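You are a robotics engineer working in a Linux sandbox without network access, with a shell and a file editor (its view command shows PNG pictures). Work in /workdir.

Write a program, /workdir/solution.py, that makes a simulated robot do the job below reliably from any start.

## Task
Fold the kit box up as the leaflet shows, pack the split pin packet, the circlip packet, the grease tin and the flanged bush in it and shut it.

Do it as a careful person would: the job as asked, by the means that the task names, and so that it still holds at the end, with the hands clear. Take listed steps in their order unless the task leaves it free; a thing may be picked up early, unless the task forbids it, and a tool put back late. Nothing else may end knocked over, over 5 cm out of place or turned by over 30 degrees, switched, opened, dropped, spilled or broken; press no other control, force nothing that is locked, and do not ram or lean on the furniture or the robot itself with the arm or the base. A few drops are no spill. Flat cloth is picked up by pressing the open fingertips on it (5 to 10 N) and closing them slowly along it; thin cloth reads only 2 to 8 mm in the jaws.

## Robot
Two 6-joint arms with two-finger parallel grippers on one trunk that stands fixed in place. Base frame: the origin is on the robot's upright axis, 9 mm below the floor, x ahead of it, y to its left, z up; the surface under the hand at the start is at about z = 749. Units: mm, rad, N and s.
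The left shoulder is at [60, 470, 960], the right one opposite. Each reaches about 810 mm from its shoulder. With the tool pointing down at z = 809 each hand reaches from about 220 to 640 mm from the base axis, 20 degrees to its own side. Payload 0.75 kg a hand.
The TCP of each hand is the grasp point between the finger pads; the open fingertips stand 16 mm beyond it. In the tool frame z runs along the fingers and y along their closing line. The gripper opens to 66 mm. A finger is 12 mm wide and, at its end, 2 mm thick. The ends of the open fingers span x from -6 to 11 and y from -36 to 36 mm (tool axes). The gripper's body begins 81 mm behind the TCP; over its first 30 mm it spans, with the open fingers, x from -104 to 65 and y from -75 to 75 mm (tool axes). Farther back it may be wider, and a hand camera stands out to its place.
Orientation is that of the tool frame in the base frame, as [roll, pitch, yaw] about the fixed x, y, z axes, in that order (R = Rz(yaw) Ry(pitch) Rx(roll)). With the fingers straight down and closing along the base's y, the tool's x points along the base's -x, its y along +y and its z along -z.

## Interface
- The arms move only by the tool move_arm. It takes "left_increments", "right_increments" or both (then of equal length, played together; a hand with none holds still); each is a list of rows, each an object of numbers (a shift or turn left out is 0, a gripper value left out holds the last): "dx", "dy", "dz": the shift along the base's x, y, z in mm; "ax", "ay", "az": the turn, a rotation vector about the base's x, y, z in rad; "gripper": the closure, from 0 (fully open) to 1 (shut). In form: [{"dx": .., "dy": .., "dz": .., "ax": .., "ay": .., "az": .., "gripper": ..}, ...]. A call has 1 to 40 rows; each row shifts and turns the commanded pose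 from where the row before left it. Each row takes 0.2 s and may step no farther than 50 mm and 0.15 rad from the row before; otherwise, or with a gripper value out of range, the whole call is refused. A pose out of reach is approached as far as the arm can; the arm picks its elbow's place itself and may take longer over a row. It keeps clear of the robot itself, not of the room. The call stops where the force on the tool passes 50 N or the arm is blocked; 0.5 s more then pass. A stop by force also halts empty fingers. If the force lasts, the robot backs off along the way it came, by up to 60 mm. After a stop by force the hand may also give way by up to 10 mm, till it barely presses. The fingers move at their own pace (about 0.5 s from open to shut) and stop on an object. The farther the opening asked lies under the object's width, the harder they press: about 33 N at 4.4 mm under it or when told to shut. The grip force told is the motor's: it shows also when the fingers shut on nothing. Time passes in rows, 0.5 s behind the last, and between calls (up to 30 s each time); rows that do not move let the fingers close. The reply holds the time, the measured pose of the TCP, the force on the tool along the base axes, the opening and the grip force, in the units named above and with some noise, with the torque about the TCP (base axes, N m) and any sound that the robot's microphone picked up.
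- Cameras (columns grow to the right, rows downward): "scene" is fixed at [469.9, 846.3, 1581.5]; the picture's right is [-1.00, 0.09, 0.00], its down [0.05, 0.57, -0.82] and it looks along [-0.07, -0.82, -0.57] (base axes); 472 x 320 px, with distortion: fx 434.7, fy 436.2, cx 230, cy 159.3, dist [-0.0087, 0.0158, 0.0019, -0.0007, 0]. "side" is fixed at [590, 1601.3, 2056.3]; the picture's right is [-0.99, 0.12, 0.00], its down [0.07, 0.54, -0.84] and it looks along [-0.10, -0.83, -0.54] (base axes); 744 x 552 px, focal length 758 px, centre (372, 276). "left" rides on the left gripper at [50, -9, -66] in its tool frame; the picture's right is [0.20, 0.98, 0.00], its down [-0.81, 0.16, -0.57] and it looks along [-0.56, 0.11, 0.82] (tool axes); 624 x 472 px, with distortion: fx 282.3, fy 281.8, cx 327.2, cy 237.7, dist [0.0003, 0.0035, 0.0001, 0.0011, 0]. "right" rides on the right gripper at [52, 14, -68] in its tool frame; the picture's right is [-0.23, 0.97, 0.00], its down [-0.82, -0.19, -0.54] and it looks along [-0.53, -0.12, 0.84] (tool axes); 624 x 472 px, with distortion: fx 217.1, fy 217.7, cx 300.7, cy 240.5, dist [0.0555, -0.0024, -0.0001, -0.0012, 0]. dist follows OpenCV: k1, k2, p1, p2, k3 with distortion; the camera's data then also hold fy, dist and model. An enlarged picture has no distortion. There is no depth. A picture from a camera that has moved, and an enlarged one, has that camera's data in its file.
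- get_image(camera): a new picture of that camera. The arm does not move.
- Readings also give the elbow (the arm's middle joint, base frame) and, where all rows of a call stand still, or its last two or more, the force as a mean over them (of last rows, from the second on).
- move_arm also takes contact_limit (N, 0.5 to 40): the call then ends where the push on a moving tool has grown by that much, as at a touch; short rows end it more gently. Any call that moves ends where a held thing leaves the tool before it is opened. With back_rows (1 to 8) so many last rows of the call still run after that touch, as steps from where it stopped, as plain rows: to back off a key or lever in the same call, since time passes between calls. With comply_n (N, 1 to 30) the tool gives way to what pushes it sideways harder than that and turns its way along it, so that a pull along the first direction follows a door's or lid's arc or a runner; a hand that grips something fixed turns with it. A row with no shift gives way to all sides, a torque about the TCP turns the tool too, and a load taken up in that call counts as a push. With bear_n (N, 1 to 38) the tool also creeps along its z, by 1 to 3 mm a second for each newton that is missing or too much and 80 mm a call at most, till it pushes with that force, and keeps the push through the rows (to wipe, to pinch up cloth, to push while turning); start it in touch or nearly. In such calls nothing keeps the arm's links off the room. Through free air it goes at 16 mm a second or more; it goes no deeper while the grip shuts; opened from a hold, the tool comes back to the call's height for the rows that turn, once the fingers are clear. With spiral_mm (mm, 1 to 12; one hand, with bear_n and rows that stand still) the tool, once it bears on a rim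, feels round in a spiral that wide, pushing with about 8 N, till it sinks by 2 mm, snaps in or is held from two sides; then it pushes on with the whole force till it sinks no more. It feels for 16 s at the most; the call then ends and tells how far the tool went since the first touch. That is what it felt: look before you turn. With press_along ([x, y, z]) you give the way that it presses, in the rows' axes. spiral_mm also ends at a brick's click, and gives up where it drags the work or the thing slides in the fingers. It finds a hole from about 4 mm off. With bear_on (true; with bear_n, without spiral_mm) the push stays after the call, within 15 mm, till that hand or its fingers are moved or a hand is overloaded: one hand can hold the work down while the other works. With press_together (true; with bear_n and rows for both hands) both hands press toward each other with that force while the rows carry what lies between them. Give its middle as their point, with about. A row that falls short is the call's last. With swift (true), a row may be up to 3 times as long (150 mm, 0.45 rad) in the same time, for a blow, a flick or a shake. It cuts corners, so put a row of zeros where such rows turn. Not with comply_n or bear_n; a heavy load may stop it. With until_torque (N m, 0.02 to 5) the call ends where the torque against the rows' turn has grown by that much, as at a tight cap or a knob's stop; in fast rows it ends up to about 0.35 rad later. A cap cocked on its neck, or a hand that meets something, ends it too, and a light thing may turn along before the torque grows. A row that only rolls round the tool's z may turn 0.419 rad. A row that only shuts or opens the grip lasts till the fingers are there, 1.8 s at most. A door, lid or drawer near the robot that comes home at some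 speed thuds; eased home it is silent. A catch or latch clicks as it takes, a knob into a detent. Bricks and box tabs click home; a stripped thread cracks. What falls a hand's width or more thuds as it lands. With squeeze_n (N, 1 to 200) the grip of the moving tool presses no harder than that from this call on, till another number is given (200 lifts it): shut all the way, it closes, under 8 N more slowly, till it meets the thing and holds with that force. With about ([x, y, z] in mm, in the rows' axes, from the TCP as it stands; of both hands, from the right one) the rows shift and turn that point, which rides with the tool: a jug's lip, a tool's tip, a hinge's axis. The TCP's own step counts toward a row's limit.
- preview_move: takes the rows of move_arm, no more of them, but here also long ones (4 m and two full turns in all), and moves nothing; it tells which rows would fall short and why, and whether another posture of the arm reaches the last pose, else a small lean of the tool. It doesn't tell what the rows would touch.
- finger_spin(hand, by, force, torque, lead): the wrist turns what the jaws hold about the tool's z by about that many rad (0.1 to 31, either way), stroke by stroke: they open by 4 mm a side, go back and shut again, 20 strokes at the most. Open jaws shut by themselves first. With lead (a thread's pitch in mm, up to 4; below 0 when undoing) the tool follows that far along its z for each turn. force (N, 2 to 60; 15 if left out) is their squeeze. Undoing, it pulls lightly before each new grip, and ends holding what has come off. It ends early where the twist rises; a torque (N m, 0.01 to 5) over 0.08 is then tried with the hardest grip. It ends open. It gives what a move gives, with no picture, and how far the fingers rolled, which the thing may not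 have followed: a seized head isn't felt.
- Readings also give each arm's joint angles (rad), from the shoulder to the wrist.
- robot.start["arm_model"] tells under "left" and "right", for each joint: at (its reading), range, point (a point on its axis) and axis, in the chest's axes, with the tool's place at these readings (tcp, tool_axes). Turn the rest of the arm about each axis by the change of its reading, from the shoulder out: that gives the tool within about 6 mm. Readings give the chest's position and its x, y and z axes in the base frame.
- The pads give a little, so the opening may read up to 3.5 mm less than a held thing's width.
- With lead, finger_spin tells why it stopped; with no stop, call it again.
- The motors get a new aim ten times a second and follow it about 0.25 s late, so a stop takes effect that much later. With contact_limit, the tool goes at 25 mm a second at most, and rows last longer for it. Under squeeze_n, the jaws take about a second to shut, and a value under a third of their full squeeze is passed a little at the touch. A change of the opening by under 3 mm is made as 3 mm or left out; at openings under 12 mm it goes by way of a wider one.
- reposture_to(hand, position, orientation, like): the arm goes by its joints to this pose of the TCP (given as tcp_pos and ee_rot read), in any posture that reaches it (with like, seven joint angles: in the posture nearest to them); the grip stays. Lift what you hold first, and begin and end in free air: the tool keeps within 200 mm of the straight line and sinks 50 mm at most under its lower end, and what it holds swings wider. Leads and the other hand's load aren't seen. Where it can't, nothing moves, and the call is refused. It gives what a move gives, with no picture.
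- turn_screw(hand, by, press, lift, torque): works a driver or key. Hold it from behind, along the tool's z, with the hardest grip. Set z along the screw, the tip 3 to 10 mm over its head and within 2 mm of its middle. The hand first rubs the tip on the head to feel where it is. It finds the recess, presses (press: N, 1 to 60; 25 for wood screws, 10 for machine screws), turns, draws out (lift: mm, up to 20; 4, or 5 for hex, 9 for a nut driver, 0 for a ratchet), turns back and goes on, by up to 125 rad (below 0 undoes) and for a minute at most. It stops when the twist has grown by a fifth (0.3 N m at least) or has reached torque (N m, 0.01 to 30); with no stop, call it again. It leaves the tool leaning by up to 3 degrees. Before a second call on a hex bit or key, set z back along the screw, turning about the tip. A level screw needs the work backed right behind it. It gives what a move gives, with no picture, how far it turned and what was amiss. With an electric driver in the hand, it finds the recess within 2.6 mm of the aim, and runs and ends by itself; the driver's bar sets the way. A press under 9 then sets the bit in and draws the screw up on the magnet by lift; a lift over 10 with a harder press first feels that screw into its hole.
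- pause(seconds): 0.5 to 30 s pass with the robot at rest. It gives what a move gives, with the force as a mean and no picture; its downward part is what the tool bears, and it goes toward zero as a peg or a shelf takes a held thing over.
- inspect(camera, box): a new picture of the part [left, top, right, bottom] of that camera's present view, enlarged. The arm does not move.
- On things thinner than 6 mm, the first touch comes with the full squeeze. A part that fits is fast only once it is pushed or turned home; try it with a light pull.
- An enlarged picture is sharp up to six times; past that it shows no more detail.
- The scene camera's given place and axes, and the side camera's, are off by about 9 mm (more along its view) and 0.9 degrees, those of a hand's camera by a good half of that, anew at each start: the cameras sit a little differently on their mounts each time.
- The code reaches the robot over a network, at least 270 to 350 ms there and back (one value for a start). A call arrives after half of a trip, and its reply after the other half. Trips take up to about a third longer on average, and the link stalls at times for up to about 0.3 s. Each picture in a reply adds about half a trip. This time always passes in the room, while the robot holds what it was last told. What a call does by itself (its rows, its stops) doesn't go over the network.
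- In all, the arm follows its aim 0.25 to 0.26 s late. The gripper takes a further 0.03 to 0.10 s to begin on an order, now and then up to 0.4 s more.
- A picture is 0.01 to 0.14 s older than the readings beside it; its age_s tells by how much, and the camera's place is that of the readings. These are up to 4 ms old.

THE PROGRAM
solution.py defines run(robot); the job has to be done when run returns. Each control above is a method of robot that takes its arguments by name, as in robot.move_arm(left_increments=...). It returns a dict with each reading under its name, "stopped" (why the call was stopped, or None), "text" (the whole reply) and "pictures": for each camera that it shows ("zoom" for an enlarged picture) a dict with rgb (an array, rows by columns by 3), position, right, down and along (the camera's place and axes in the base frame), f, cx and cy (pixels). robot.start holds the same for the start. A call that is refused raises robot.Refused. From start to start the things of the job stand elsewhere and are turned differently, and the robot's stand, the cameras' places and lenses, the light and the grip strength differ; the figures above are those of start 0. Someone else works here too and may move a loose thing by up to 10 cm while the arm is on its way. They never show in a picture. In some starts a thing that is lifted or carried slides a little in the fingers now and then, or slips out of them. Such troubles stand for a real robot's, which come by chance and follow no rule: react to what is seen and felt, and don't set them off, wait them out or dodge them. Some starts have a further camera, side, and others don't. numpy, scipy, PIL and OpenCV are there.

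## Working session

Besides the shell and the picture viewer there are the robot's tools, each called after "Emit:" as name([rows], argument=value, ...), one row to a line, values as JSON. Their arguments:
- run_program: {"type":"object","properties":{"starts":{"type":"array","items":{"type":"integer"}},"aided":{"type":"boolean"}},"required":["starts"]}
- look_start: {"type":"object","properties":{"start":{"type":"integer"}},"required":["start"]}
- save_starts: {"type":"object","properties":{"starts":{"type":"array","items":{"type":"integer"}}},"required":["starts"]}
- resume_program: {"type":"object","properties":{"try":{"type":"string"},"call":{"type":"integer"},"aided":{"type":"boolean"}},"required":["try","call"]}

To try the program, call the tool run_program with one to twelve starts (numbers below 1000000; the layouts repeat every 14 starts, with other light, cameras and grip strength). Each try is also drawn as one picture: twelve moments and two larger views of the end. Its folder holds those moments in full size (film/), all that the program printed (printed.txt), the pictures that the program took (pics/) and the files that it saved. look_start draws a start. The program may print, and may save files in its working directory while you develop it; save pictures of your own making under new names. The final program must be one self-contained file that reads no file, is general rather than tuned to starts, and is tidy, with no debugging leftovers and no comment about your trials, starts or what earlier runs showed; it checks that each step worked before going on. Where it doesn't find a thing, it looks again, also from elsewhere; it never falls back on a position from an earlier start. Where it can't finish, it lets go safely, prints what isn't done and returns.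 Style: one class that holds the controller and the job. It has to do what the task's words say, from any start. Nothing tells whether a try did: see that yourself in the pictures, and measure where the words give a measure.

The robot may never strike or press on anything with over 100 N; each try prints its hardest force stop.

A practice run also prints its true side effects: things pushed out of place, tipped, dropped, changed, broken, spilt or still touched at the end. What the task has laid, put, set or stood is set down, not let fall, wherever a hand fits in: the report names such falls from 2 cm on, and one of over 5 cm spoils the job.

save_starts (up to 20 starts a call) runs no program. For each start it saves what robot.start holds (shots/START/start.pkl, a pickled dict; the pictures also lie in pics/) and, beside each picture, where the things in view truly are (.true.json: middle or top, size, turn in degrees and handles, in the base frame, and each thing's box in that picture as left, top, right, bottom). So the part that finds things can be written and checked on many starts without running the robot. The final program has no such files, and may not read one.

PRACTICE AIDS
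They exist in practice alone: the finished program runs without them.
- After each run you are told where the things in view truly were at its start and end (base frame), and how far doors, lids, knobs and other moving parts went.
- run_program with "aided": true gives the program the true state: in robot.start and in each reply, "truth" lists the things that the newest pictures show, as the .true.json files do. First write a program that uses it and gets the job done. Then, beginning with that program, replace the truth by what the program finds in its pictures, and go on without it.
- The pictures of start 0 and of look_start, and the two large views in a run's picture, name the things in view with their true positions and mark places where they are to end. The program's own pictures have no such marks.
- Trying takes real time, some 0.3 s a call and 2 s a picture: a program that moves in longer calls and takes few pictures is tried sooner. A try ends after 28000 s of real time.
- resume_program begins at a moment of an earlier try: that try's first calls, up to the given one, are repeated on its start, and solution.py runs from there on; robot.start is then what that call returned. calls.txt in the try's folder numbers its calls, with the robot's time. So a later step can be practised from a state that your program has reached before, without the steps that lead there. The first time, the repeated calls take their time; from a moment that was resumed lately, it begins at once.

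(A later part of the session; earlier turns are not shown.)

```bash
cd /workdir; cat tmp/build.py
```

```text
# merges dev/core.py, see.py, job.py into one file with one class: build.py OUT
import re,sys
heads,bodies,attrs=[],[],[]
for n in('core','see','job'):
    t=open(f'/workdir/dev/{n}.py').read();t=re.sub(r'from (core|see) import \*\n+','',t)
    m=re.search(r'^class \w+.*:\n',t,re.M);heads.append(t[:m.start()].rstrip());b=t[m.end():]
    i=re.search(r'^    (def |@|# ---)',b,re.M).start();attrs+=[l for l in b[:i].splitlines() if l.strip() and '"""' not in l];bodies.append(b[i:].rstrip())
t=heads[0]
for h in heads[1:]: t+='\n\n\n'+h
t+='\n\n\nclass KitBox:\n    """Controls the two arms, and folds, packs and shuts the kit box."""\n\n'+'\n'.join(attrs)+'\n\n'+'\n\n'.join(bodies)+'\n\n\ndef run(robot):\n    KitBox(robot).run()\n'
t='\n'.join(l for l in t.split('\n') if not re.match(r'\s*self\.(tell|snap|mark|note|log|begin)\(',l) and not l.endswith('# dev'))
compile(t,'x','exec');open(sys.argv[1],'w').write(t)
print(t.count('\n'),'lines; longest',max(map(len,t.split('\n'))),'; prints',t.count('print('))
```

```bash
cd /workdir; cat dev/core.py
```

```text
"""Folds the kit box, packs the four parts from the tray into it and shuts it."""
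import contextlib
import copy
import itertools
import re

import cv2
import numpy as np
from scipy.ndimage import map_coordinates
from scipy.optimize import least_squares
from scipy.signal import fftconvolve
from scipy.spatial import ConvexHull
from scipy.spatial.transform import Rotation

inv, norm, rad = np.linalg.inv, np.linalg.norm, np.radians
deg = np.degrees  # dev
EX, EY, EZ = np.eye(3)


def rx(a):
    c, s = np.cos(a), np.sin(a)
    return np.array([[1, 0, 0], [0, c, -s], [0, s, c]])


def ry(a):
    c, s = np.cos(a), np.sin(a)
    return np.array([[c, 0, s], [0, 1, 0], [-s, 0, c]])


def rz(a):
    c, s = np.cos(a), np.sin(a)
    return np.array([[c, -s, 0], [s, c, 0], [0, 0, 1]])


def turn(vector):
    return cv2.Rodrigues(np.array(vector, float))[0]


def turn_of(matrix):
    return Rotation.from_matrix(matrix).as_rotvec()


def pose(rotation=None, place=(0, 0, 0)):
    frame = np.eye(4)
    frame[:3, 3] = place
    if rotation is not None:
        frame[:3, :3] = rotation
    return frame


def put(frame, points):
    return np.asarray(points, float) @ frame[:3, :3].T + frame[:3, 3]


def unit(vector):
    vector = np.asarray(vector, float)
    return vector / np.maximum(norm(vector, axis=-1, keepdims=True), 1e-9)


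def heading(frame):
    return np.arctan2(frame[1, 0], frame[0, 0])


def blend(first, second, share):
    swing = turn(share * turn_of(second[:3, :3] @ first[:3, :3].T))
    return pose(swing @ first[:3, :3], first[:3, 3] + share * (second[:3, 3] - first[:3, 3]))


def lattice(spans, step):
    axes = [np.linspace(low, high, int(np.ceil((high - low) / step)) + 1) for low, high in spans]
    return np.stack(np.meshgrid(*axes, indexing='ij'), -1).reshape(-1, len(spans))


def sample(image, pixels):
    return map_coordinates(image, [pixels[..., 1], pixels[..., 0]], order=1, mode='constant')


# The arms. Joint angles are mirrored for the left arm so that both share one model.
HANDS = {'left': -1, 'right': 1}
OTHER = {'left': 'right', 'right': 'left'}
UPPER_ARM, FOREARM, HAND = np.array([59.55, 0, 300]), 300.0, 199.8
LOW = np.array([-3.05, -1.81, 0.25, -3.05, -1.83, -3.05])
HIGH = np.array([3.05, 1.22, 3.10, 3.05, 2.19, 3.05])
GIVE = np.array([18, 4, 4, 40, 15, 40]) * 1e-3      # rad per N m
TIP = pose(place=(4.2, 0, 16))                         # the fingertips in the tool frame
OPEN = 66.0
FINGER = np.array([(x, y, z) for z, xs, ys in (
    (16, (-2, 10), (0, 2)), (-32, (-18, 21), (3, 22)), (-50, (-25, 29), (5, 26)),
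    (-62, (-25, 27), (5, 26)), (-80, (-20, 15), (5, 26))) for x in xs for y in ys], float)
FINGER_FACES = np.unique(ConvexHull(FINGER).equations.round(3), axis=0)
BLOCKS = np.array([((-38, 32), (-75, 75), (-112, -81)), ((-106, -30), (-25, 25), (-135, -84)),
                   ((-32, 32), (-38, 38), (-225, -110)), ((36, 68), (-32, 32), (-92, -56))], float)
BALL = 34 * np.r_[np.eye(3), -np.eye(3), unit(list(itertools.product((1, -1), repeat=3)))]
PLATFORM = lattice([(-200, 184), (-620, 620), (772, 838)], 2000)
SHELL = np.concatenate([lattice(block, 30) for block in BLOCKS])

# The blank, in its own frame: x to the right, y toward the lid, z up from the bench.
# Each panel: its parent, a point on its crease, the crease's axis and its outline.
CARD = 3.0
BENCH = 742.0                                          # a first guess; the cameras measure it


def both_halves(half):
    return half + [(-x, y) for x, y in reversed(half)]


PANELS = {
    'floor': (None, None, None, both_halves([(101.5, -71.5), (101.5, 71.5)])),
    'front': ('floor', (0, -71.5), -EX, both_halves([(103, -120.7), (103, -77.5), (101.5, -71.5)])),
    'top': ('front', (0, -120.7), -EX, both_halves([(99, -127.7), (99, -120.7)])),
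    'inner': ('top', (0, -127.7), -EX, both_halves(
        [(39, -174.8), (41, -177.7), (71, -177.7), (73, -174.8), (96.4, -174.8), (99, -127.7)])),
    'back': ('floor', (0, 71.5), EX, both_halves([(101.3, 71.5), (101.3, 120.7)])),
    'lid': ('back', (0, 120.7), EX, both_halves([(97, 120.7), (97, 254.2)])),
    'flap': ('lid', (0, 254.2), EX, both_halves([(92.4, 254.2), (80.3, 294.3)])),
}
for _s in (1, -1):
    for _name, _parent, _point, _axis, _outline in (
            ('side', 'floor', (101.5, 0), -_s * EY,
             [(101.5, -68.2), (150.7, -68.2), (150.7, 68.2), (101.5, 68.2)]),
            ('front ear', ('side', _s), (126.7, -68.2), -EX,
             [(104.5, -128.4), (138.8, -128.4), (148.7, -108.3), (148.7, -68.2), (104.5, -68.2)]),
            ('back ear', ('side', _s), (126.7, 68.2), EX,
             [(104.5, 68.2), (148.7, 68.2), (148.7, 104.3), (138.8, 124.5), (104.5, 124.5)]),
            ('wing', 'lid', (97, 187), -_s * EY,
             [(97, 126.8), (104.2, 128), (113.4, 133.7), (122.6, 144.1), (130.6, 157.1),
              (137.8, 171.3), (137.8, 231.2), (97, 247.3)])):
        PANELS[_name, _s] = (_parent, (_s * _point[0], _point[1]), _axis,
                             [(_s * x, y) for x, y in _outline][::_s])
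CREASES = [name for name in PANELS if name != 'floor']


def rim_points():
    """Points round each panel: its number, the place, the way out, and the number of the panel creased there."""
    for number, (name, panel) in enumerate(PANELS.items()):
        ring = np.pad(panel[3], ((0, 0), (0, 1)))
        for a, b in zip(ring, np.roll(ring, -1, 0)):
            length, way = norm(b - a), unit(b - a)
            out = np.cross(way, EZ)
            crease = sum(k for k, (parent, point, axis, _) in enumerate(PANELS.values())
                         if k and (parent == name or k == number) and abs(axis @ way) > .99 and abs((a[:2] - point) @ out[:2]) < 1)
            for along in np.linspace(2.5, length - 2.5, int(length / 5) + 1) if length > 8 else ():
                yield number, a + along * way, out, crease


RIMS = [np.array(column) for column in zip(*rim_points())]
BOUNDS = np.array([np.resize(ConvexHull(panel[3]).equations, (8, 3)) for panel in PANELS.values()])


class Core:
    """Controller."""
    squeeze = 200
    dry = clicked = False

    def __init__(self, robot):
        self.robot = robot
        self.now = robot.start
        chest = np.array(robot.start['chest position'])
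        self.shoulder = {h: chest + robot.start['arm_model'][h]['point'][1] for h in HANDS}
        self.zero = {h: np.zeros(6) for h in HANDS}          # true joint angles less the readings
        self.mount = {}                                      # each hand camera in its tool frame
        self.aim = {h: pose(place=8 * EZ) @ self.reading(h) for h in HANDS}      # the commanded pose
        self.drift = {h: np.zeros(6) for h in HANDS}         # the way each joint last moved
        self.push = {h: np.zeros(3) for h in HANDS}
        self.width = {h: self.now[h + '_gripper_width'] for h in HANDS}
        self.goal = {h: self.joints(h) for h in HANDS}
        self.lag, self.lag_spread = {}, {}
        for hand in HANDS:
            self.lag[hand] = np.r_[np.zeros(6), 2.5, 2, 6, 1.5, 3, 4, 2, 4, 2, 1.4, np.zeros(6)]
            spread = np.r_[3, 3, 4, 15, 15, 8, .5, .5, 5, 1, 2, 2, 1, 2, 1, .4, np.ones(6)]
            self.lag_spread[hand] = np.diag(spread ** 2)
            self.mount[hand] = inv(self.reading(hand)) @ self.lens_pose(robot.start['pictures'][hand])
        self.fixed = {name: self.lens_pose(shot) for name, shot in robot.start['pictures'].items()
                      if name not in HANDS}
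        self.lens = {name: {k: v for k, v in shot.items() if k != 'rgb'}
                     for name, shot in robot.start['pictures'].items()}
        self.rest = {'left': np.array([-.55, -.2, 1.85, 0, 1.45, 0]), 'right': np.array([.3, -.2, 1.85, 0, 1.45, 0])}
        self.box = None
        self.fold = dict.fromkeys(CREASES, 0.0)

    # ------------------------------------------------------------------ kinematics

    def chain(self, hand, q):
        """The joints' axes, a point on each axis, and the tool frame."""
        waist = rz(q[0])
        elbow = self.shoulder[hand] + waist @ ry(q[1]) @ UPPER_ARM
        fore = waist @ ry(q[1] + q[2]) @ rz(q[3])
        wrist = elbow + FOREARM * fore[:, 2]
        tool = fore @ ry(q[4]) @ rz(q[5])
        axes = np.array([EZ, waist[:, 1], waist[:, 1], fore[:, 2], fore[:, 1], tool[:, 2]])
        points = np.array([self.shoulder[hand]] * 2 + [elbow] + [wrist] * 3)
        return axes, points, pose(tool, wrist + HAND * tool[:, 2])

    def solve(self, hand, tool, near):
        """The joint angles nearest to `near` for a tool frame; out of reach, the stretched arm."""
        wrist = tool[:3, 3] - HAND * tool[:3, 2] - self.shoulder[hand]
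        upper, crank = norm(UPPER_ARM), np.arctan2(UPPER_ARM[0], UPPER_ARM[2])
        bend = np.arccos(np.clip((wrist @ wrist - upper ** 2 - FOREARM ** 2) / (2 * upper * FOREARM), -1, 1))
        lean = (np.arctan2(np.hypot(*wrist[:2]), wrist[2])
                - np.arctan2(FOREARM * np.sin(bend), upper + FOREARM * np.cos(bend)))
        waist = np.arctan2(wrist[1], wrist[0])
        m = (rz(waist) @ ry(lean + bend)).T @ tool[:3, :3]
        q = np.array([waist, lean - crank, bend + crank, np.arctan2(m[1, 2], m[0, 2]),
                      np.arccos(np.clip(m[2, 2], -1, 1)), np.arctan2(m[2, 1], -m[2, 0])])
        if near is None:
            return q
        flipped = q + [0, 0, 0, np.pi, -2 * q[4], np.pi]
        options = [near + (x - near + np.pi) % (2 * np.pi) - np.pi for x in (q, flipped)]
        return min(options, key=lambda x: np.abs(x - near).sum())

    def reading(self, hand):
        return pose(Rotation.from_euler('xyz', self.now[hand + '_ee_rot']).as_matrix(),
                    self.now[hand + '_tcp_pos'])

    def joints(self, hand):
        if self.dry:
            return self.goal[hand]
        s = HANDS[hand]
        told = np.delete(self.now[hand + '_joint angles'], 2) * [s, 1, 1, s, 1, s]
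        tool = self.reading(hand)
        axes, points, model = self.chain(hand, told)
        miss = np.r_[(tool[:3, 3] - model[:3, 3]) / .1, turn_of(tool[:3, :3] @ model[:3, :3].T) / 1e-3]
        slope = np.r_[np.cross(axes, model[:3, 3] - points).T / .1, axes.T / 1e-3]
        return told + np.linalg.solve(slope.T @ slope + np.eye(6) / 7e-4 ** 2, slope.T @ miss)

    def tip_at(self, hand, q):
        return self.chain(hand, q + self.zero[hand])[2] @ TIP

    def joints_for(self, hand, tip, near):
        zero = self.zero[hand]
        return self.solve(hand, tip @ inv(TIP), None if near is None else near + zero) - zero

    def tip(self, hand):
        """Where the fingertips truly are."""
        return self.tip_at(hand, self.joints(hand))

    def wanted(self, hand):
        """Where the fingertips were last sent."""
        return self.tip_at(hand, self.goal[hand])

    # ------------------------------------------------------------------ motion

    def lag_terms(self, hand, q, drift, relief=0):
        """Maps the lag model (aim offset, sag, friction, local rest) to each joint's lag in rad."""
        axes, points, tool = self.chain(hand, q)
        weights = ((1, .79, .27 * points[1] + .73 * points[2]), (2, .73, .37 * points[2] + .63 * points[3]),
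                   (5, .96, put(tool, (-15, 0, -106))))
        load = np.zeros(6)
        for last, mass, place in weights:
            load[:last + 1] += (np.cross(place - points, -9.81e-3 * mass * EZ) * axes).sum(1)[:last + 1]
        slope = np.r_[np.cross(axes, tool[:3, 3] - points).T * 1e-3, axes.T * .2]
        offset = np.linalg.solve(slope.T @ slope + 1e-4 * np.eye(6), slope.T) * [1, 1, 1, .2, .2, .2]
        return 1e-3 * np.c_[offset, np.diag(load)[:, [1, 2, 4]], -np.diag(drift),
                            -np.eye(6)[1] * drift * np.abs(load - relief), np.eye(6)]

    def learn_lag(self, hand, travel):
        """Kalman update of the lag model from an arm at rest in free air."""
        q = self.joints(hand)
        terms = self.lag_terms(hand, q, self.drift[hand])
        axes, points, tool = self.chain(hand, q)
        slope = np.r_[np.cross(axes, tool[:3, 3] - points).T / .6, axes.T / 4e-3]
        miss = slope @ (q - self.solve(hand, self.aim[hand], q) - terms @ self.lag[hand])
        terms = slope @ terms
        spread = self.lag_spread[hand]
        spread[-6:, -6:] += np.diag([1, 2, 3, 2, 2, 2]) ** 2 * min(1, .1 + 3 * travel)
        gain = spread @ terms.T @ inv(terms @ spread @ terms.T + np.eye(6))
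        self.lag[hand] = self.lag[hand] + gain @ miss
        self.lag_spread[hand] = spread - gain @ terms @ spread
        self.advance(hand, self.lag[hand][:6] * np.repeat((1, 1e-3), 3))
        self.lag[hand][:6] = 0

    def advance(self, hand, step):
        self.aim[hand] = pose(turn(step[3:]) @ self.aim[hand][:3, :3], self.aim[hand][:3, 3] + step[:3])

    def row(self, hand, q, push, width):
        """The rows that bring the joints to q, with the fingertips pushing as asked."""
        self.drift[hand] = np.clip(self.drift[hand] + (q - self.goal[hand]) / 8e-4, -1, 1)
        self.goal[hand], self.push[hand], self.width[hand] = q, push, width
        axes, points, tool = self.chain(hand, q)
        torque = np.cross(axes, (tool @ TIP)[:3, 3] - points) @ push * 1e-3
        order = q - self.lag_terms(hand, q, self.drift[hand], torque) @ self.lag[hand] + GIVE * torque
        aim, last = self.chain(hand, order)[2], self.aim[hand]
        step = np.r_[aim[:3, 3] - last[:3, 3], turn_of(aim[:3, :3] @ last[:3, :3].T)]
        step /= max(1, norm(step[:3]) / 45, norm(step[3:]) / .14)
        self.advance(hand, step)
        row = dict(zip(('dx', 'dy', 'dz', 'ax', 'ay', 'az'), step.tolist()))
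        return dict(row, gripper=float(np.clip(1 - width / OPEN, 0, 1)))

    def play(self, tracks, free=True):
        """Plays one list of (joints, push, width) for each hand, a row for each entry."""
        if self.dry:
            for hand, track in tracks.items():
                self.goal[hand], self.push[hand], self.width[hand] = track[-1]
            return
        before, length, done = dict(self.goal), max(map(len, tracks.values())), 0
        while done < length:
            count = -(-(length - done) // -(-(length - done) // 40))
            rows = {hand + '_increments': [self.row(hand, *track[min(done + k, len(track) - 1)]) for k in range(count)]
                    for hand, track in tracks.items()}
            self.now = self.robot.move_arm(**rows, squeeze_n=self.squeeze)
            self.clicked |= 'click' in self.now['text']
            fault = self.now['stopped']
            if fault:
                for hand in HANDS:
                    if self.push[hand].any():
                        tracks.setdefault(hand, [(self.goal[hand], self.push[hand], self.width[hand])])
                    self.resume(hand)
                slip = re.search(r'row (\d+).*left the tool', fault)
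                if not slip:
                    raise RuntimeError(f"a move was {fault.split(' (the')[0]}")
                print('  slip stop', slip[1])  # dev
< truncated lines 312-417 >
...s[camera]
            centre = put(inv(self.fixed[camera]), about)
            middle, reach = self.pixels(lens, centre), lens['f'] * radius / centre[2] * np.array([1.25, .85])
            size = 2 * np.array([lens['cx'], lens['cy']])
            frame = np.r_[np.clip(middle - reach, 0, size - 40), np.clip(middle + reach, 30, size - 10)]
            shot = dict(self.robot.inspect(camera=camera, box=[int(v) for v in frame])['pictures']['zoom'])
        shot['name'] = camera
        if camera in HANDS:
            shot['q'] = self.joints(camera)
            shot['pose'] = self.chain(camera, shot['q'] + self.zero[camera])[2] @ self.mount[camera]
        else:
            shot['pose'] = self.fixed[camera]
        image = shot['rgb'].astype('f4')
        shot['tan'] = cv2.GaussianBlur(image[..., 0] - image[..., 2], (0, 0), .8)
        shot['hue'] = cv2.GaussianBlur(shot['tan'] / (image.sum(2) + 60), (0, 0), 1.5)
        shot['light'] = np.log(cv2.GaussianBlur(image.sum(2), (0, 0), .7) + 30)
        hidden, lumps = np.zeros(image.shape[:2], 'u1'), [PLATFORM] * (camera not in HANDS)
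        for hand in HANDS:
            lumps += self.hulls(hand, self.joints(hand), self.now[hand + '_gripper_width'])[:2 if hand == camera else None]
        for lump in lumps:
            lump = put(inv(shot['pose']), lump)
            if lump[:, 2].max() > 20:
                lump[:, 2] = np.maximum(lump[:, 2], 3)
                corners = np.clip(self.pixels(shot, lump), -2e4, 2e4).astype('i4')
                cv2.fillConvexPoly(hidden, cv2.convexHull(corners), 1)
        hidden[[0, -1]] = hidden[:, [0, -1]] = 1
        shot['free'] = 1 - cv2.dilate(hidden, np.ones((9, 9))).astype('f4')
        return shot

    def seen_on(self, shot, layer, points):
        """A layer of a picture at points in the room, and whether they are in sight."""
        local = put(inv(shot['pose']), points)
        spots = self.pixels(shot, local)
        return sample(shot[layer], spots), (sample(shot['free'], spots) > .99) & (local[..., 2] > 0)

    def search(self, shots, layer, contrast, points, ways, spans, yaws, step, order=1, taken=()):
        """The level pose at which a layer falls off most along `ways` at `points`, and the share that does.

        With order 2 a rise counts as much as a fall. `taken` lists places and radii that are left out."""
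        xs, ys = (np.arange(low, high, step) for low, high in spans)
        fields = {}
        for level in np.unique(points[:, 2]):
            grid = np.stack(np.meshgrid(xs, ys, level, indexing='ij'), -1)[:, :, 0]
            total, count = 0, 0
            for shot in shots:
                view, sight = self.seen_on(shot, layer, grid)
                sight = cv2.erode(sight.astype('u1'), np.ones((5, 5)))
                slope = -np.tensordot([1, 1j], np.gradient(cv2.GaussianBlur(view, (0, 0), .8)), 1)
                total, count = total + sight * (slope / np.hypot(np.abs(slope), contrast)) ** order, count + sight
            fields[level] = total / np.maximum(count, len(shots) ** .5)
        size, best = int(norm(points[:, :2], axis=1).max() / step) + 1, (-1, None)
        for yaw in yaws:
            cells = size - np.rint((points @ rz(yaw).T)[:, :2] / step).astype(int)
            weights = np.conj((ways @ rz(yaw).T)[:, :2] @ [1, 1j]) ** order / len(points)
            score = 0
            for level, field in fields.items():
                kernel, own = np.zeros((2 * size + 1,) * 2, complex), points[:, 2] == level
                np.add.at(kernel, tuple(cells[own].T), weights[own])
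                score = score + fftconvolve(field, kernel, 'same').real
            for place, radius in taken:
                score[np.hypot(xs[:, None] - place[0], ys - place[1]) < radius] = -1
            if score.max() > best[0]:
                i, j = np.unravel_index(score.argmax(), score.shape)
                best = score.max(), pose(rz(yaw), (xs[i], ys[j], 0))
        return best

    # ------------------------------------------------------------------ the card in pictures

    @staticmethod
    def frames(fold):
        """Takes each panel from the flat blank to its folded place."""
        frames = {'floor': np.eye(4)}
        for name in CREASES:
            parent, point, axis, _ = PANELS[name]
            swing, point = turn(axis * rad(fold[name])), np.array([*point, CARD / 2])
            frames[name] = frames[parent] @ pose(swing, point - swing @ point)
        return frames

    @staticmethod
    def hits(frames, eye, points):
        """How far along each ray from the eye (1 at its point) the card is first met."""
        back = inv(list(frames.values()))[:, :3].astype('f4')
        start, rays = back @ np.r_[eye, 1][:, None].astype('f4'), back[..., :3] @ (points - eye).T.astype('f4')
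        share = (np.clip(start[:, 2:], 0, CARD) - start[:, 2:]) / (rays[:, 2:] + 1e-9)
        bounds = BOUNDS.astype('f4')
        inside = (bounds[..., :2] @ (start + share * rays)[:, :2] < .5 - bounds[..., 2:]).all(1)
        return np.where(inside & (share[:, 0] > 0), share[:, 0], np.inf).min(0)

    def rims(self, shot, box, fold, skip=1):
        """Where a face of the card should be seen to end: panel, flat point, way out, and if no card lies behind."""
        frames, eye = self.frames(fold), put(inv(box), shot['pose'][:3, 3])
        owner, flat, outward, crease = (column[::skip] for column in RIMS)
        sight = (inv(list(frames.values())) @ np.r_[eye, 1])[owner, :3] - flat
        flat, far = flat + CARD * (sight[:, 2:] > 0) * EZ, norm(sight, axis=1)
        local = put(inv(shot['pose']) @ box, self.folded(frames, owner, flat))
        keep = (np.abs(sight[:, 2]) > .15 * far) & (local[:, 2] > .48 * far) & (np.r_[90, list(fold.values())][crease] > 15)
        cut = (crease == 0) & (CARD * (sight * outward).sum(1) * shot['f'] > 1.5 * far ** 2)
        owner, flat, outward, far, cut = owner[keep], flat[keep], outward[keep], far[keep], cut[keep]
        probes = np.concatenate([self.folded(frames, owner, flat + way * outward) for way in (-2, 0, 3, 7)])
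        behind = (self.hits(frames, eye, probes).reshape(4, -1) - 1) * far
        alone = np.isinf(behind[2:]).all(0)
        keep = (behind[:2] > -2).all(0) & (cut | (behind[2:] > 10).all(0))
        return owner[keep], flat[keep], outward[keep], alone[keep]

    @staticmethod
    def folded(frames, owner, flat):
        stack = np.array(list(frames.values()))[owner]
        return np.einsum('nij,nj->ni', stack[:, :3, :3], flat) + stack[:, :3, 3]

    def match(self, shot, box, fold, reach, skip=1):
        """Looks across each expected rim, `reach` pixels either way, for the end of the face's colour."""
        owner, flat, outward, _ = self.rims(shot, box, fold, skip)
        frames, view = self.frames(fold), inv(shot['pose']) @ box
        spot, ahead, beyond = self.pixels(shot, put(view, [self.folded(frames, owner, flat + way)
                                                           for way in (0, outward @ rz(np.pi / 2), outward)]))
        across = unit((ahead - spot)[:, ::-1] * [1, -1])
        across *= np.sign((across * (beyond - spot)).sum(1))[:, None]
        steps = np.arange(-reach - 1, reach + 1.1, .5)
        line = spot[:, None] + across[:, None] * steps[:, None]
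        tan, light, free = (sample(shot[layer], line) for layer in ('tan', 'light', 'free'))
        shade = np.abs(light[:, :-2] - light[:, 2:])
        fall = np.maximum(tan[:, :-2] - tan[:, 2:], 10 * shade / np.hypot(shade, .12)) * (free[:, 1:-1] > .99)
        peak = (fall * (1 - .5 * (steps[1:-1] / (reach + 1)) ** 2))[:, 1:-1].argmax(1) + 1
        a, b, c = (fall[np.arange(len(spot)), peak + k] for k in (-1, 0, 1))
        shift = steps[peak + 1] + np.clip(.25 * (a - c) / np.minimum(a - 2 * b + c, -1e-6), -.5, .5)
        sought = sample(shot['free'], spot) > .99
        found = sought & (b > 3) & (b >= a) & (b >= c)
        return dict(owner=owner[found], flat=flat[found], across=across[found], sought=owner[sought], strength=b[found],
                    spot=(spot + across * shift[:, None])[found])

    def misses(self, shot, found, view, frames):
        """How many pixels each matched rim lies from where a model puts it."""
        model = self.pixels(shot, put(view, self.folded(frames, found['owner'], found['flat'])))
        return ((model - found['spot']) * found['across']).sum(1)

    def align(self, shot, slack):
        """The camera's pose from the flat blank, starting up to `slack` rad off."""
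        _, flat, outward, _ = self.rims(shot, self.box, self.fold, 2)
        view, frames = inv(shot['pose']) @ self.box, self.frames(self.fold)
        grid = np.arange(-slack, slack + 1e-6, 4 / shot['f'])
        swings = Rotation.from_rotvec(list(itertools.product(grid, grid, np.linspace(-.6, .6, 5) * slack))).as_matrix()
        inner, outer = (self.pixels(shot, put(view, flat + d * outward) @ swings.transpose(0, 2, 1)) for d in (-4, 4))
        score = (np.clip(sample(shot['hue'], inner) - sample(shot['hue'], outer), -.06, .06)
                 * sample(shot['free'], inner) * sample(shot['free'], outer)).sum(1)
        shot['pose'] = shot['pose'] @ pose(swings[score.argmax()].T)
        for reach in (10, 5, 3, 2):
            found, start = self.match(shot, self.box, self.fold, reach), shot['pose']

            def moved(x):
                return start @ pose(turn(x[:3] / 200), x[3:])
            fit = least_squares(lambda x: np.r_[self.misses(shot, found, inv(moved(x)) @ self.box, frames), x * .03],
                                np.zeros(6), loss='cauchy', f_scale=reach / 5)
            shot['pose'] = moved(fit.x)
        shot['weight'] = np.linalg.cholesky(inv(.4 * inv(fit.jac.T @ fit.jac + 1e-4 * np.eye(6)) + .1 * np.eye(6))).T
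        good = (np.abs(fit.fun[:-6]) < .8).sum()
        return good > 50 and good > (.6 if shot['name'] in HANDS else .5) * len(found['sought'])

    # ------------------------------------------------------------------ calibration

    def find_blank(self):
        """The flat blank's rough pose, from whichever camera shows it best."""
        _, flat, outward, _ = self.rims(dict(pose=pose(rx(np.pi), (0, 0, 5e3)), f=1), np.eye(4), self.fold)
        for waist in (None, .5, .9, .2):
            if waist is not None:
                self.swing('right', np.array([waist, -.2, 1.5, 0, 1.75, 0]))
            finds = []
            for camera in ('right', *self.fixed):
                shot = self.shoot(camera)
                finds.append((*self.search([shot], 'hue', .01, flat * [1, 1, 0] + BENCH * EZ, outward,
                                           ((-100, 900), (-750, 500)), rad(np.arange(0, 360, 4)), 8), shot))
            for share, place, shot in sorted(finds, key=lambda find: -find[0]):
                self.box = place @ pose(place=BENCH * EZ)
                if share > .25 and self.align(shot, .06):
                    print('blank', shot['name'], round(share, 2))  # dev
                    return
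        raise RuntimeError('the blank is not to be seen')

    def viewpoints(self, hand, count):
        """Postures that look at the blank and between them pin down the joints' zero errors."""
        random, middle = np.random.default_rng(0), put(self.box, (0, 40, 0))
        bearing = np.arctan2(*(middle - self.shoulder[hand])[1::-1])
        options = []
        for _ in range(4000):
            lean = turn((random.uniform(-.7, .7), random.uniform(-.9, .35), 0))
            tool = rz(bearing) @ lean @ rz(random.uniform(-1.7, 1.7)) @ ry(np.pi)
            sight = tool @ self.mount[hand][:3, :3] @ unit((0, -.35, 1))
            place = middle - sight * random.uniform(200, 340) - tool @ self.mount[hand][:3, 3]
            q = self.solve(hand, pose(tool, place), None)
            wrist = place - HAND * tool[:, 2]
            if (q[1] < 1.1 and .55 < q[2] < 2.9 and .45 < q[4] < 2 and abs(q[3]) < 1.3 and abs(q[5]) < 2 and sight[2] < -.6
                    and place[2] > middle[2] + 110 and min(place[0], wrist[0]) > 260
                    and put(inv(self.box), wrist)[1] < 200):
                axes, points, frame = self.chain(hand, q)
                eye = put(frame, self.mount[hand][:3, 3])
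                axes, points = np.r_[axes, tool.T, [EZ]], np.r_[points, [eye] * 3, [middle]]
                slope = np.c_[np.r_[np.cross(axes, eye - points).T, 200 * axes.T] * .03,
                              np.r_[np.c_[tool, np.eye(3)], np.zeros((3, 6))] * 5]
                options.append((q, slope.T @ slope))
                if len(options) == 150:
                    break
        known, chosen = np.eye(16), []
        for _ in range(min(count, len(options))):
            q, gain = options.pop(int(np.argmax([np.linalg.slogdet(known + gain)[1] for _, gain in options])))
            known = known + gain
            chosen.append(q)
        return sorted(chosen, key=lambda q: q[5])

    def calibrate(self):
        """Finds the joints' zero errors, the cameras' seats and the blank's pose in one fit."""
        told, rough, views, shots = dict(self.mount), self.box, [], []
        spread = np.r_[np.tile([.03, .015, .02, .05, .05, .05, .008, .008, .008, 4, 4, 4], 2), .1, 30, 30, 20]

        def unpack(x):
            x = x * spread
            for k, hand in enumerate(HANDS):
                own = x[12 * k:12 * k + 12]
                self.zero[hand], self.mount[hand] = own[:6], told[hand] @ pose(turn(own[6:9]), own[9:])
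            self.box = rough @ pose(rz(x[24]), x[25:])

        def errors(x):
            unpack(x)
            parts = [x]
            for hand, q, seen, weight in views:
                gap = inv(self.box @ seen) @ self.chain(hand, q + self.zero[hand])[2] @ self.mount[hand]
                parts.append(weight @ np.r_[200 * turn_of(gap[:3, :3]), gap[:3, 3]])
            return np.concatenate(parts)

        x = np.zeros(len(spread))
        for hand in ('right', 'left'):
            for q in self.viewpoints(hand, 9):
                self.swing(hand, q, width=OPEN)
                self.wait(.5)
                shot = self.shoot(hand)
                shots.append(shot)
                if self.align(shot, np.interp(sum(view[0] == hand for view in views), (0, 1, 3, 4), (.22, .14, .14, .05))):
                    views.append((hand, shot['q'], inv(self.box) @ shot['pose'], shot['weight']))
                    x = least_squares(errors, x, loss='soft_l1', f_scale=2, max_nfev=15).x
                    unpack(x)
            self.swing(hand, self.rest[hand])
            if sum(view[0] == hand for view in views) < 4:
                raise RuntimeError(f'the {hand} camera has too few views of the blank')
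        misfits = norm(errors(x)[len(x):].reshape(-1, 6), axis=1)
        print('calibration', len(views), np.round(misfits, 1), np.abs(x).max().round(1))  # dev
        if np.percentile(misfits, 80) > 8 or misfits[-1] > 15 or np.abs(x).max() > 6:
            raise RuntimeError('the views of the blank do not agree')
        return shots
```

```bash
cd /workdir; cat dev/see.py
```

```text
from core import *

TRAY = np.array([93.0, 112.0, 13.0])                   # half its sides along the rim, and the rim's height
TRAY_FLOOR, PART_HEIGHT, FLANGE = 3.5, 17.5, 5.5
LEAFLET = np.array([210.0, 155.0, 265.0])              # half its width, and its top edge from its foot
SHAPES = {('front', 'top', 'inner'): ((0, 0, 0), (0, 30, 8), (25, 45, 10), (52, 50, 15), (52, 60, 50), (52, 45, 105), (90, 86, 94)),
          ('back', 'lid', 'flap'): ((0, 0, 0), (0, 0, 45), (20, 10, 48), (40, 6, 48), (40, 25, 55), (5, 25, 55), (48, 43, 55),
                                    (69, 47, 55), (86, 60, 55), (86, 79, 92), (89, 91, 86))}
GRID = lattice([(-240, 240), (-240, 240), (0, 0)], 1).reshape(481, 481, 3)
CORNERS = (np.repeat(range(len(PANELS)), 12),
           np.concatenate([np.c_[np.resize(panel[3], (12, 2)), [CARD / 2] * 12] for panel in PANELS.values()]))


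def border(half, step):
    """Points round a rectangle, and the way out at each."""
    rows = [(side * half[k] * way + along * np.cross(way, EZ), side * way)
            for k, way in enumerate((EX, EY)) for side in (1, -1)
            for along in np.linspace(6 - half[1 - k], half[1 - k] - 6, int(2 * half[1 - k] / step))]
    return np.array(rows).transpose(1, 0, 2)


def disc(radius):
    return cv2.getStructuringElement(cv2.MORPH_ELLIPSE, (2 * radius + 1,) * 2)


def outlines(mask):
    return cv2.findContours(mask, cv2.RETR_EXTERNAL, cv2.CHAIN_APPROX_NONE)[0]


class See(Core):
    fast, creased, peak = (), (), {}

    def find_leaflet(self, shots):
        """The middle of the leaflet's foot, by its bright border and its dark drawings."""
        marks = [(x, 4, 0, -1) for x in range(-200, 201, 20)]
        marks += [(210 * side, up, side, 0) for side in (1, -1) for up in (17, 50, 85, 145, 230)] * 2
        marks += [(x, up, 0, way) for x in range(60, 141, 20) for up, way in ((17, 1), (85, -1))]
        marks += [(middle + side * half, up, -side, 0) for side in (1, -1) for middle, half, up in (
            (100, 48, 50), (-100, 56, 50), (-52, 34, 145), (50, 30, 145), (150, 45, 145), (-150, 42, 230))]
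        x, up, *ways = np.array(marks, float).T
        level = self.box[2, 3] * EZ
        share, place = self.search(shots, 'light', .04, np.c_[x, up / 2, up * .866] + level, np.c_[(*ways, 0 * x)],
                                   ((0, 1200), (-1000, 600)), rad(np.arange(-210, -20, 2.5)), 8)
        self.share = share  # dev
        return place @ pose(place=level) if share > .3 else None

    def find_tray(self, shots, about, reach, taken=()):
        points, ways = border(TRAY, 10)
        points, ways, level = np.r_[points + 4 * ways, points - 4 * ways], np.r_[-ways, ways], self.box[2, 3] * EZ
        points += level + 11 * EZ
        for reach, yaws, step in ((reach, np.arange(-45, 45, 3), 4), (170, np.arange(-3, 4), 2.5)):
            share, about = self.search(shots, 'light', .015, points, ways, np.add.outer(about[:2, 3], (-reach, reach)),
                                       heading(about) + rad(yaws), step, taken=taken)
        self.share = share  # dev
        return about @ pose(place=level) if share > .2 else None

    def stand_out(self, shot, ground, zones, height):
        """Where, at a height over the ground, the picture differs from each zone's plain colour, and where it sees at all."""
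        spots = self.pixels(shot, put(inv(shot['pose']) @ ground, GRID + height * EZ)).astype('f4')
        sight = cv2.remap(shot['free'], spots, None, cv2.INTER_NEAREST) > .99
        view = np.log(cv2.GaussianBlur(cv2.remap(shot['rgb'], spots, None, cv2.INTER_LINEAR), (0, 0), .8) + 15.)
        zones = [zone for zone in zones if (sight & zone).sum() > 3000]
        odd = sight & np.any(zones, 0)
        for zone in zones:
            view -= np.median(view[sight & zone], 0)
            for _ in range(3):
                plain = sight & zone & (np.ptp(view, axis=2) < .15) & (np.abs(view.mean(2)) < .25)
                view -= (GRID + EZ) @ np.linalg.lstsq((GRID + EZ)[plain], view[plain], rcond=None)[0]
            odd &= ~zone | (np.hypot(np.ptp(view, axis=2), np.maximum(view.mean(2), 0)) > .25)
        odd = cv2.morphologyEx(cv2.morphologyEx(odd.astype('u1'), cv2.MORPH_CLOSE, disc(2)), cv2.MORPH_OPEN, disc(1))
        for ring in outlines(odd):
            cv2.fillPoly(odd, [cv2.convexHull(ring) if np.ptp(ring, axis=0).max() < 60 else ring], 1)
        return odd, sight

    def find_parts(self, shot, ground, zones):
        """The footprints of the parts on a ground made of plain zones: first those that lie flat, then those on edge."""
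        layers, sights = zip(*[self.stand_out(shot, ground, zones, height) for height in (1, PART_HEIGHT, 2 * PART_HEIGHT)])
        flat, sight, parts = layers[0] * layers[1], cv2.erode((sights[0] & sights[1]).astype('u1'), disc(2)), []
        on_edge = layers[1] * layers[2] * (1 - cv2.dilate(cv2.erode(flat, disc(13)), disc(22)))
        self.solid = flat.copy()  # dev
        for solid, core, longest in ((flat, 13, 78), (flat, 16, 78), (flat, 18, 82), (flat, 13, 82), (on_edge, 6, 90)):
            gap, owner = cv2.distanceTransformWithLabels(1 - cv2.erode(solid, disc(core)), cv2.DIST_L2, 5)
            for label in range(1, owner.max() + 1):
                blob = cv2.morphologyEx(solid * (owner == label) * (gap < 1.35 * core), cv2.MORPH_OPEN, disc(4))
                if not blob.any():
                    continue
                ring = max(outlines(blob), key=len)[:, 0, ::-1]
                middle, sides, angle = cv2.minAreaRect(GRID[tuple(ring.T)][:, :2].astype('f4'))
                if min(sides) < 58 and 30 < max(sides) < longest:
                    solid[blob > 0] = 0
                    frame = ground @ pose(rz(rad(angle + 90 * (sides[0] > sides[1]))), (*middle, 0))
                    top = self.seen_on(shot, 'hue', put(frame, border((13, 13), 2)[0] + PART_HEIGHT * EZ))[0]
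                    parts.append(dict(frame=frame, sides=np.sort(sides), whole=sight[tuple(ring.T)].all(), hue=np.median(top),
                                      round=core > 6 and cv2.contourArea(cv2.convexHull(ring)) < .86 * sides[0] * sides[1]))
        return parts

    def relief(self, shots, grid):
        """The height at which the pictures agree best over each place of a grid in the box; zero where they do not."""
        levels, scores = np.arange(0, 80, 3), []
        for level in levels:
            views, sights = map(np.array, zip(*[self.seen_on(shot, 'light', put(self.box, grid + level * EZ)) for shot in shots]))
            views = sights * np.array([view - cv2.blur(view, (7, 7)) for view in views])
            own = (views ** 2).sum(0)
            scores.append(cv2.blur(views.sum(0) ** 2 - own, (13, 13)) / (cv2.blur((sights.sum(0) - 1) * own, (13, 13)) + 2e-3))
        return levels[np.argmax(scores, 0)] * (np.max(scores, 0) > .4)

    def find_heaped(self, shots, part):
        """A part that has fallen on others or against a wall; the band on its label shows how it is turned."""
        grid = lattice([(-92, 92), (-55, 59), (0, 0)], 1).reshape(185, -1, 3)
        height = self.relief(shots, grid)
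        high = height > CARD + PART_HEIGHT + 7
        solid = cv2.morphologyEx(cv2.morphologyEx(high.astype('u1'), cv2.MORPH_CLOSE, disc(7)), cv2.MORPH_OPEN, disc(8), borderValue=0)
        self.solid = solid, height, 0 * height  # dev
        if not solid.any():
            return []
        blob = cv2.fillConvexPoly(0 * solid, cv2.convexHull(max(outlines(solid), key=cv2.contourArea)), 1) > 0
        slope = np.linalg.lstsq((grid + EZ)[blob & high], height[blob & high], rcond=None)[0]
        top = grid + ((grid + EZ) @ slope)[..., None] * EZ
        middle = top[blob].mean(0)
        hue = max((self.seen_on(shot, 'hue', put(self.box, top)) for shot in shots), key=lambda view: view[1][blob].sum())[0]
        self.solid = blob, height, hue  # dev
        across = np.angle((np.tensordot([1, 1j], np.gradient(hue), 1)[norm(top - middle, axis=2) < 16] ** 2).sum()) / 2
        return [dict(part, frame=self.box @ pose(rz(across), middle - (PART_HEIGHT + 4) * EZ), where='heap')]

    # ------------------------------------------------------------------ the half folded box

    def locate(self, shots, skip, reach, step):
        """Searches round the box's last place for where its rims fit best."""
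        moves = lattice([(-reach, reach)] * 2 + [(-reach, reach)], step)
        boxes = np.array([self.box @ pose(rz(a / 160), (x, y, 0)) for x, y, a in moves])
        score = -norm(moves, axis=1) / reach * .1
        for shot in shots:
            owner, flat, outward, alone = self.rims(shot, self.box, self.fold, 2)
            keep, frames, views = alone & ~np.isin(owner, skip), self.frames(self.fold), inv(shot['pose']) @ boxes
            inner, outer = (self.pixels(shot, self.folded(frames, owner, flat + way * outward)[keep] @ views[:, :3, :3].transpose(0, 2, 1)
                                        + views[:, None, :3, 3]) for way in (-step, step))
            score += (np.clip(sample(shot['hue'], inner) - sample(shot['hue'], outer), -.06, .06)
                      * sample(shot['free'], inner) * sample(shot['free'], outer)).sum(1)
        self.box = boxes[score.argmax()]

    def shadow(self, shot, fold):
        """The card's outline in a picture of a quarter of the size."""
        mask, view = np.zeros(shot['free'][::4, ::4].shape, 'u1'), inv(shot['pose']) @ self.box
        spots = self.pixels(shot, put(view, self.folded(self.frames(fold), *CORNERS)))
        for ring in np.clip(4 * spots, -1e5, 1e5).astype('i4').reshape(len(PANELS), -1, 2):
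            cv2.fillConvexPoly(mask, cv2.convexHull(ring), 1, shift=4)
        return mask > 0

    def tint(self, shot):
        """For each pixel of that size: its area in square cm, counted against the card where it lacks the card's colour."""
        hue, free, inside = shot['hue'][::4, ::4], shot['free'][::4, ::4] > .99, self.shadow(shot, self.fold)
        if min((free & inside).sum(), (free & ~inside).sum()) < 200:
            return 0 * hue
        card, ground = np.percentile(hue[free & inside], 60), np.percentile(hue[free & ~inside], 40)
        area = (.4 * norm(shot['pose'][:3, 3] - put(self.box, (0, 0, 25))) / shot['f']) ** 2
        return free * min(area, .2) * np.clip((4 * hue - 2 * card - 2 * ground) / max(card - ground, .06), -1, 1)

    def evidence(self, shots, fold):
        """How well the pictures bear these folds out, by the card's rims and its outline."""
        finds = [self.match(shot, self.box, fold, 2.5, 2) for shot in shots]
        return sum(2 * np.minimum(found['strength'] / 8, 1).sum() - .7 * len(found['sought'])
                   + .5 * shot['tint'][self.shadow(shot, fold)].sum() for shot, found in zip(shots, finds))

    def refine(self, shots, spread, reaches):
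        """Fits the box's place and folds to the rims; returns the share of them that was found."""
        box, fold = self.box, np.array([self.fold[name] for name in CREASES])
        scale = np.r_[.05, 8, 8, [spread[name] for name in CREASES], [1.2] * 3 * len(shots)]

        def errors(x):
            y = x * scale
            self.box, self.fold = box @ pose(rz(y[0]), (*y[1:3], 0)), dict(zip(CREASES, fold + y[3:3 + len(fold)]))
            frames = self.frames(self.fold)
            parts = [self.misses(shot, found, pose(place=slip) @ inv(shot['pose']) @ self.box, frames)
                     for shot, found, slip in zip(shots, finds, y[3 + len(fold):].reshape(-1, 3))]
            gaps = np.concatenate(parts) / reach * 3
            return np.r_[np.sign(gaps) * np.sqrt(np.log1p(gaps ** 2)) * .7, x]
        x = np.zeros(len(scale))
        for reach in reaches:
            finds = [self.match(shot, self.box, self.fold, reach) for shot in shots]
            x = least_squares(errors, x, max_nfev=8).x
            rest = errors(x)[:-len(x)]
        return (np.abs(rest) < .8).sum() / (sum(len(found['sought']) for found in finds) + 30)

    def fit(self, shots, changed):
        """The box's place and folds from pictures, where the creases named may be far from their guess."""
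        moving = set(changed)
        for name in CREASES:
            if PANELS[name][0] in moving:
                moving.add(name)
        skip, start, fits = [k for k, name in enumerate(PANELS) if name in moving], (self.box, self.fold), []
        self.creased = {*self.creased, *(name for name in changed if isinstance(name, tuple) and self.fold[name] > 70)}

        def doubt(name, angle):
            rate, leap = (.12, 0) if name in changed else (.3, 4)
            return (rate * min(abs(angle - start[1][name]), 30) + leap * (angle != self.fold[name])
                    + 8 * (name in self.creased and angle < 68))
        for reach, step in ((24, 4), (126, 7)):
            self.box, self.fold = start
            self.locate(shots, skip, reach, step)
            self.refine(shots, dict.fromkeys(CREASES, .5), (6, 3))
            for shot in shots:
                shot['tint'] = self.tint(shot)
            for name in sorted(changed, key=CREASES.index) + [name for name in CREASES if name not in self.fast]:
                guess = start[1][name]
                most = min(guess + 25.5, 97 if name in ('back', 'lid') else 180)
                angles = {self.fold[name], self.peak.get(name, 0), *np.arange(min(guess, 0), most, 5 if name in changed else 8.)}
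                self.fold = max(({**self.fold, name: angle} for angle in angles),
                                key=lambda fold: self.evidence(shots, fold) - doubt(name, fold[name]))
            loose = [name for name in CREASES if name in changed or abs(self.fold[name] - start[1][name]) > 3]
            share = self.refine(shots, {name: 8 if name in loose else 1 for name in CREASES}, (5, 3, 2))
            fits.append((share, self.box, self.fold))
            if share > .35:
                break
        share, self.box, self.fold = fits[-1 if share > fits[0][0] + .05 else 0]
        self.fold = {name: start[1][name] if name in self.fast else angle * (angle > 3.5 or start[1][name] < 0)
                     for name, angle in self.fold.items()}
        self.peak = {**self.peak, **{name: self.fold[name] for name in changed if self.fold[name] > 60}}
        return share

    def refit(self, shots):
        """As fit, for a box that may have sprung into any of its usual shapes."""
        start, fits = (self.box, self.fold), []
        for moved in (False, True):
            self.box, self.fold = start
            for shot in shots:
                shot['tint'] = self.tint(shot)
            if moved:
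                self.fit(shots, ())
            for names, shapes in SHAPES.items():
                if names[0] not in self.fast:
                    self.fold = max([self.fold] + [{**self.fold, **dict(zip(names, shape))} for shape in shapes],
                                    key=lambda fold: self.evidence(shots, fold))
                    share = self.fit(shots, names)
            fits.append((share, self.box, self.fold))
            if share > .5:
                break
        share, self.box, self.fold = max(fits, key=lambda fit: fit[0])
        if share < .15:
            self.box, self.fold = start
            raise RuntimeError('the box is not to be made out')

    def glance(self):
        middle = put(self.box, (0, 50, 25))
        shots = [self.shoot(camera, middle, 240) for camera in self.fixed]
        for hand in HANDS:
            if not shots or unit(put(inv(self.tip(hand) @ inv(TIP) @ self.mount[hand]), middle))[2] > .3 and norm((self.tip(hand)[:3, 3] - middle)[:2]) < 330:
                shots.append(self.shoot(hand))
        return shots

    def look(self, expect=(), place=None):
        """Brings the box's place and folds up to date, from what is expected and what the cameras show."""
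        self.fold.update(expect)
        self.box = self.box if place is None else place
        start = self.box, self.fold
        if not self.dry and self.fit(self.glance(), list(expect)) < .12:
            self.box, self.fold = start
            raise RuntimeError('the box is not where it should be')
```

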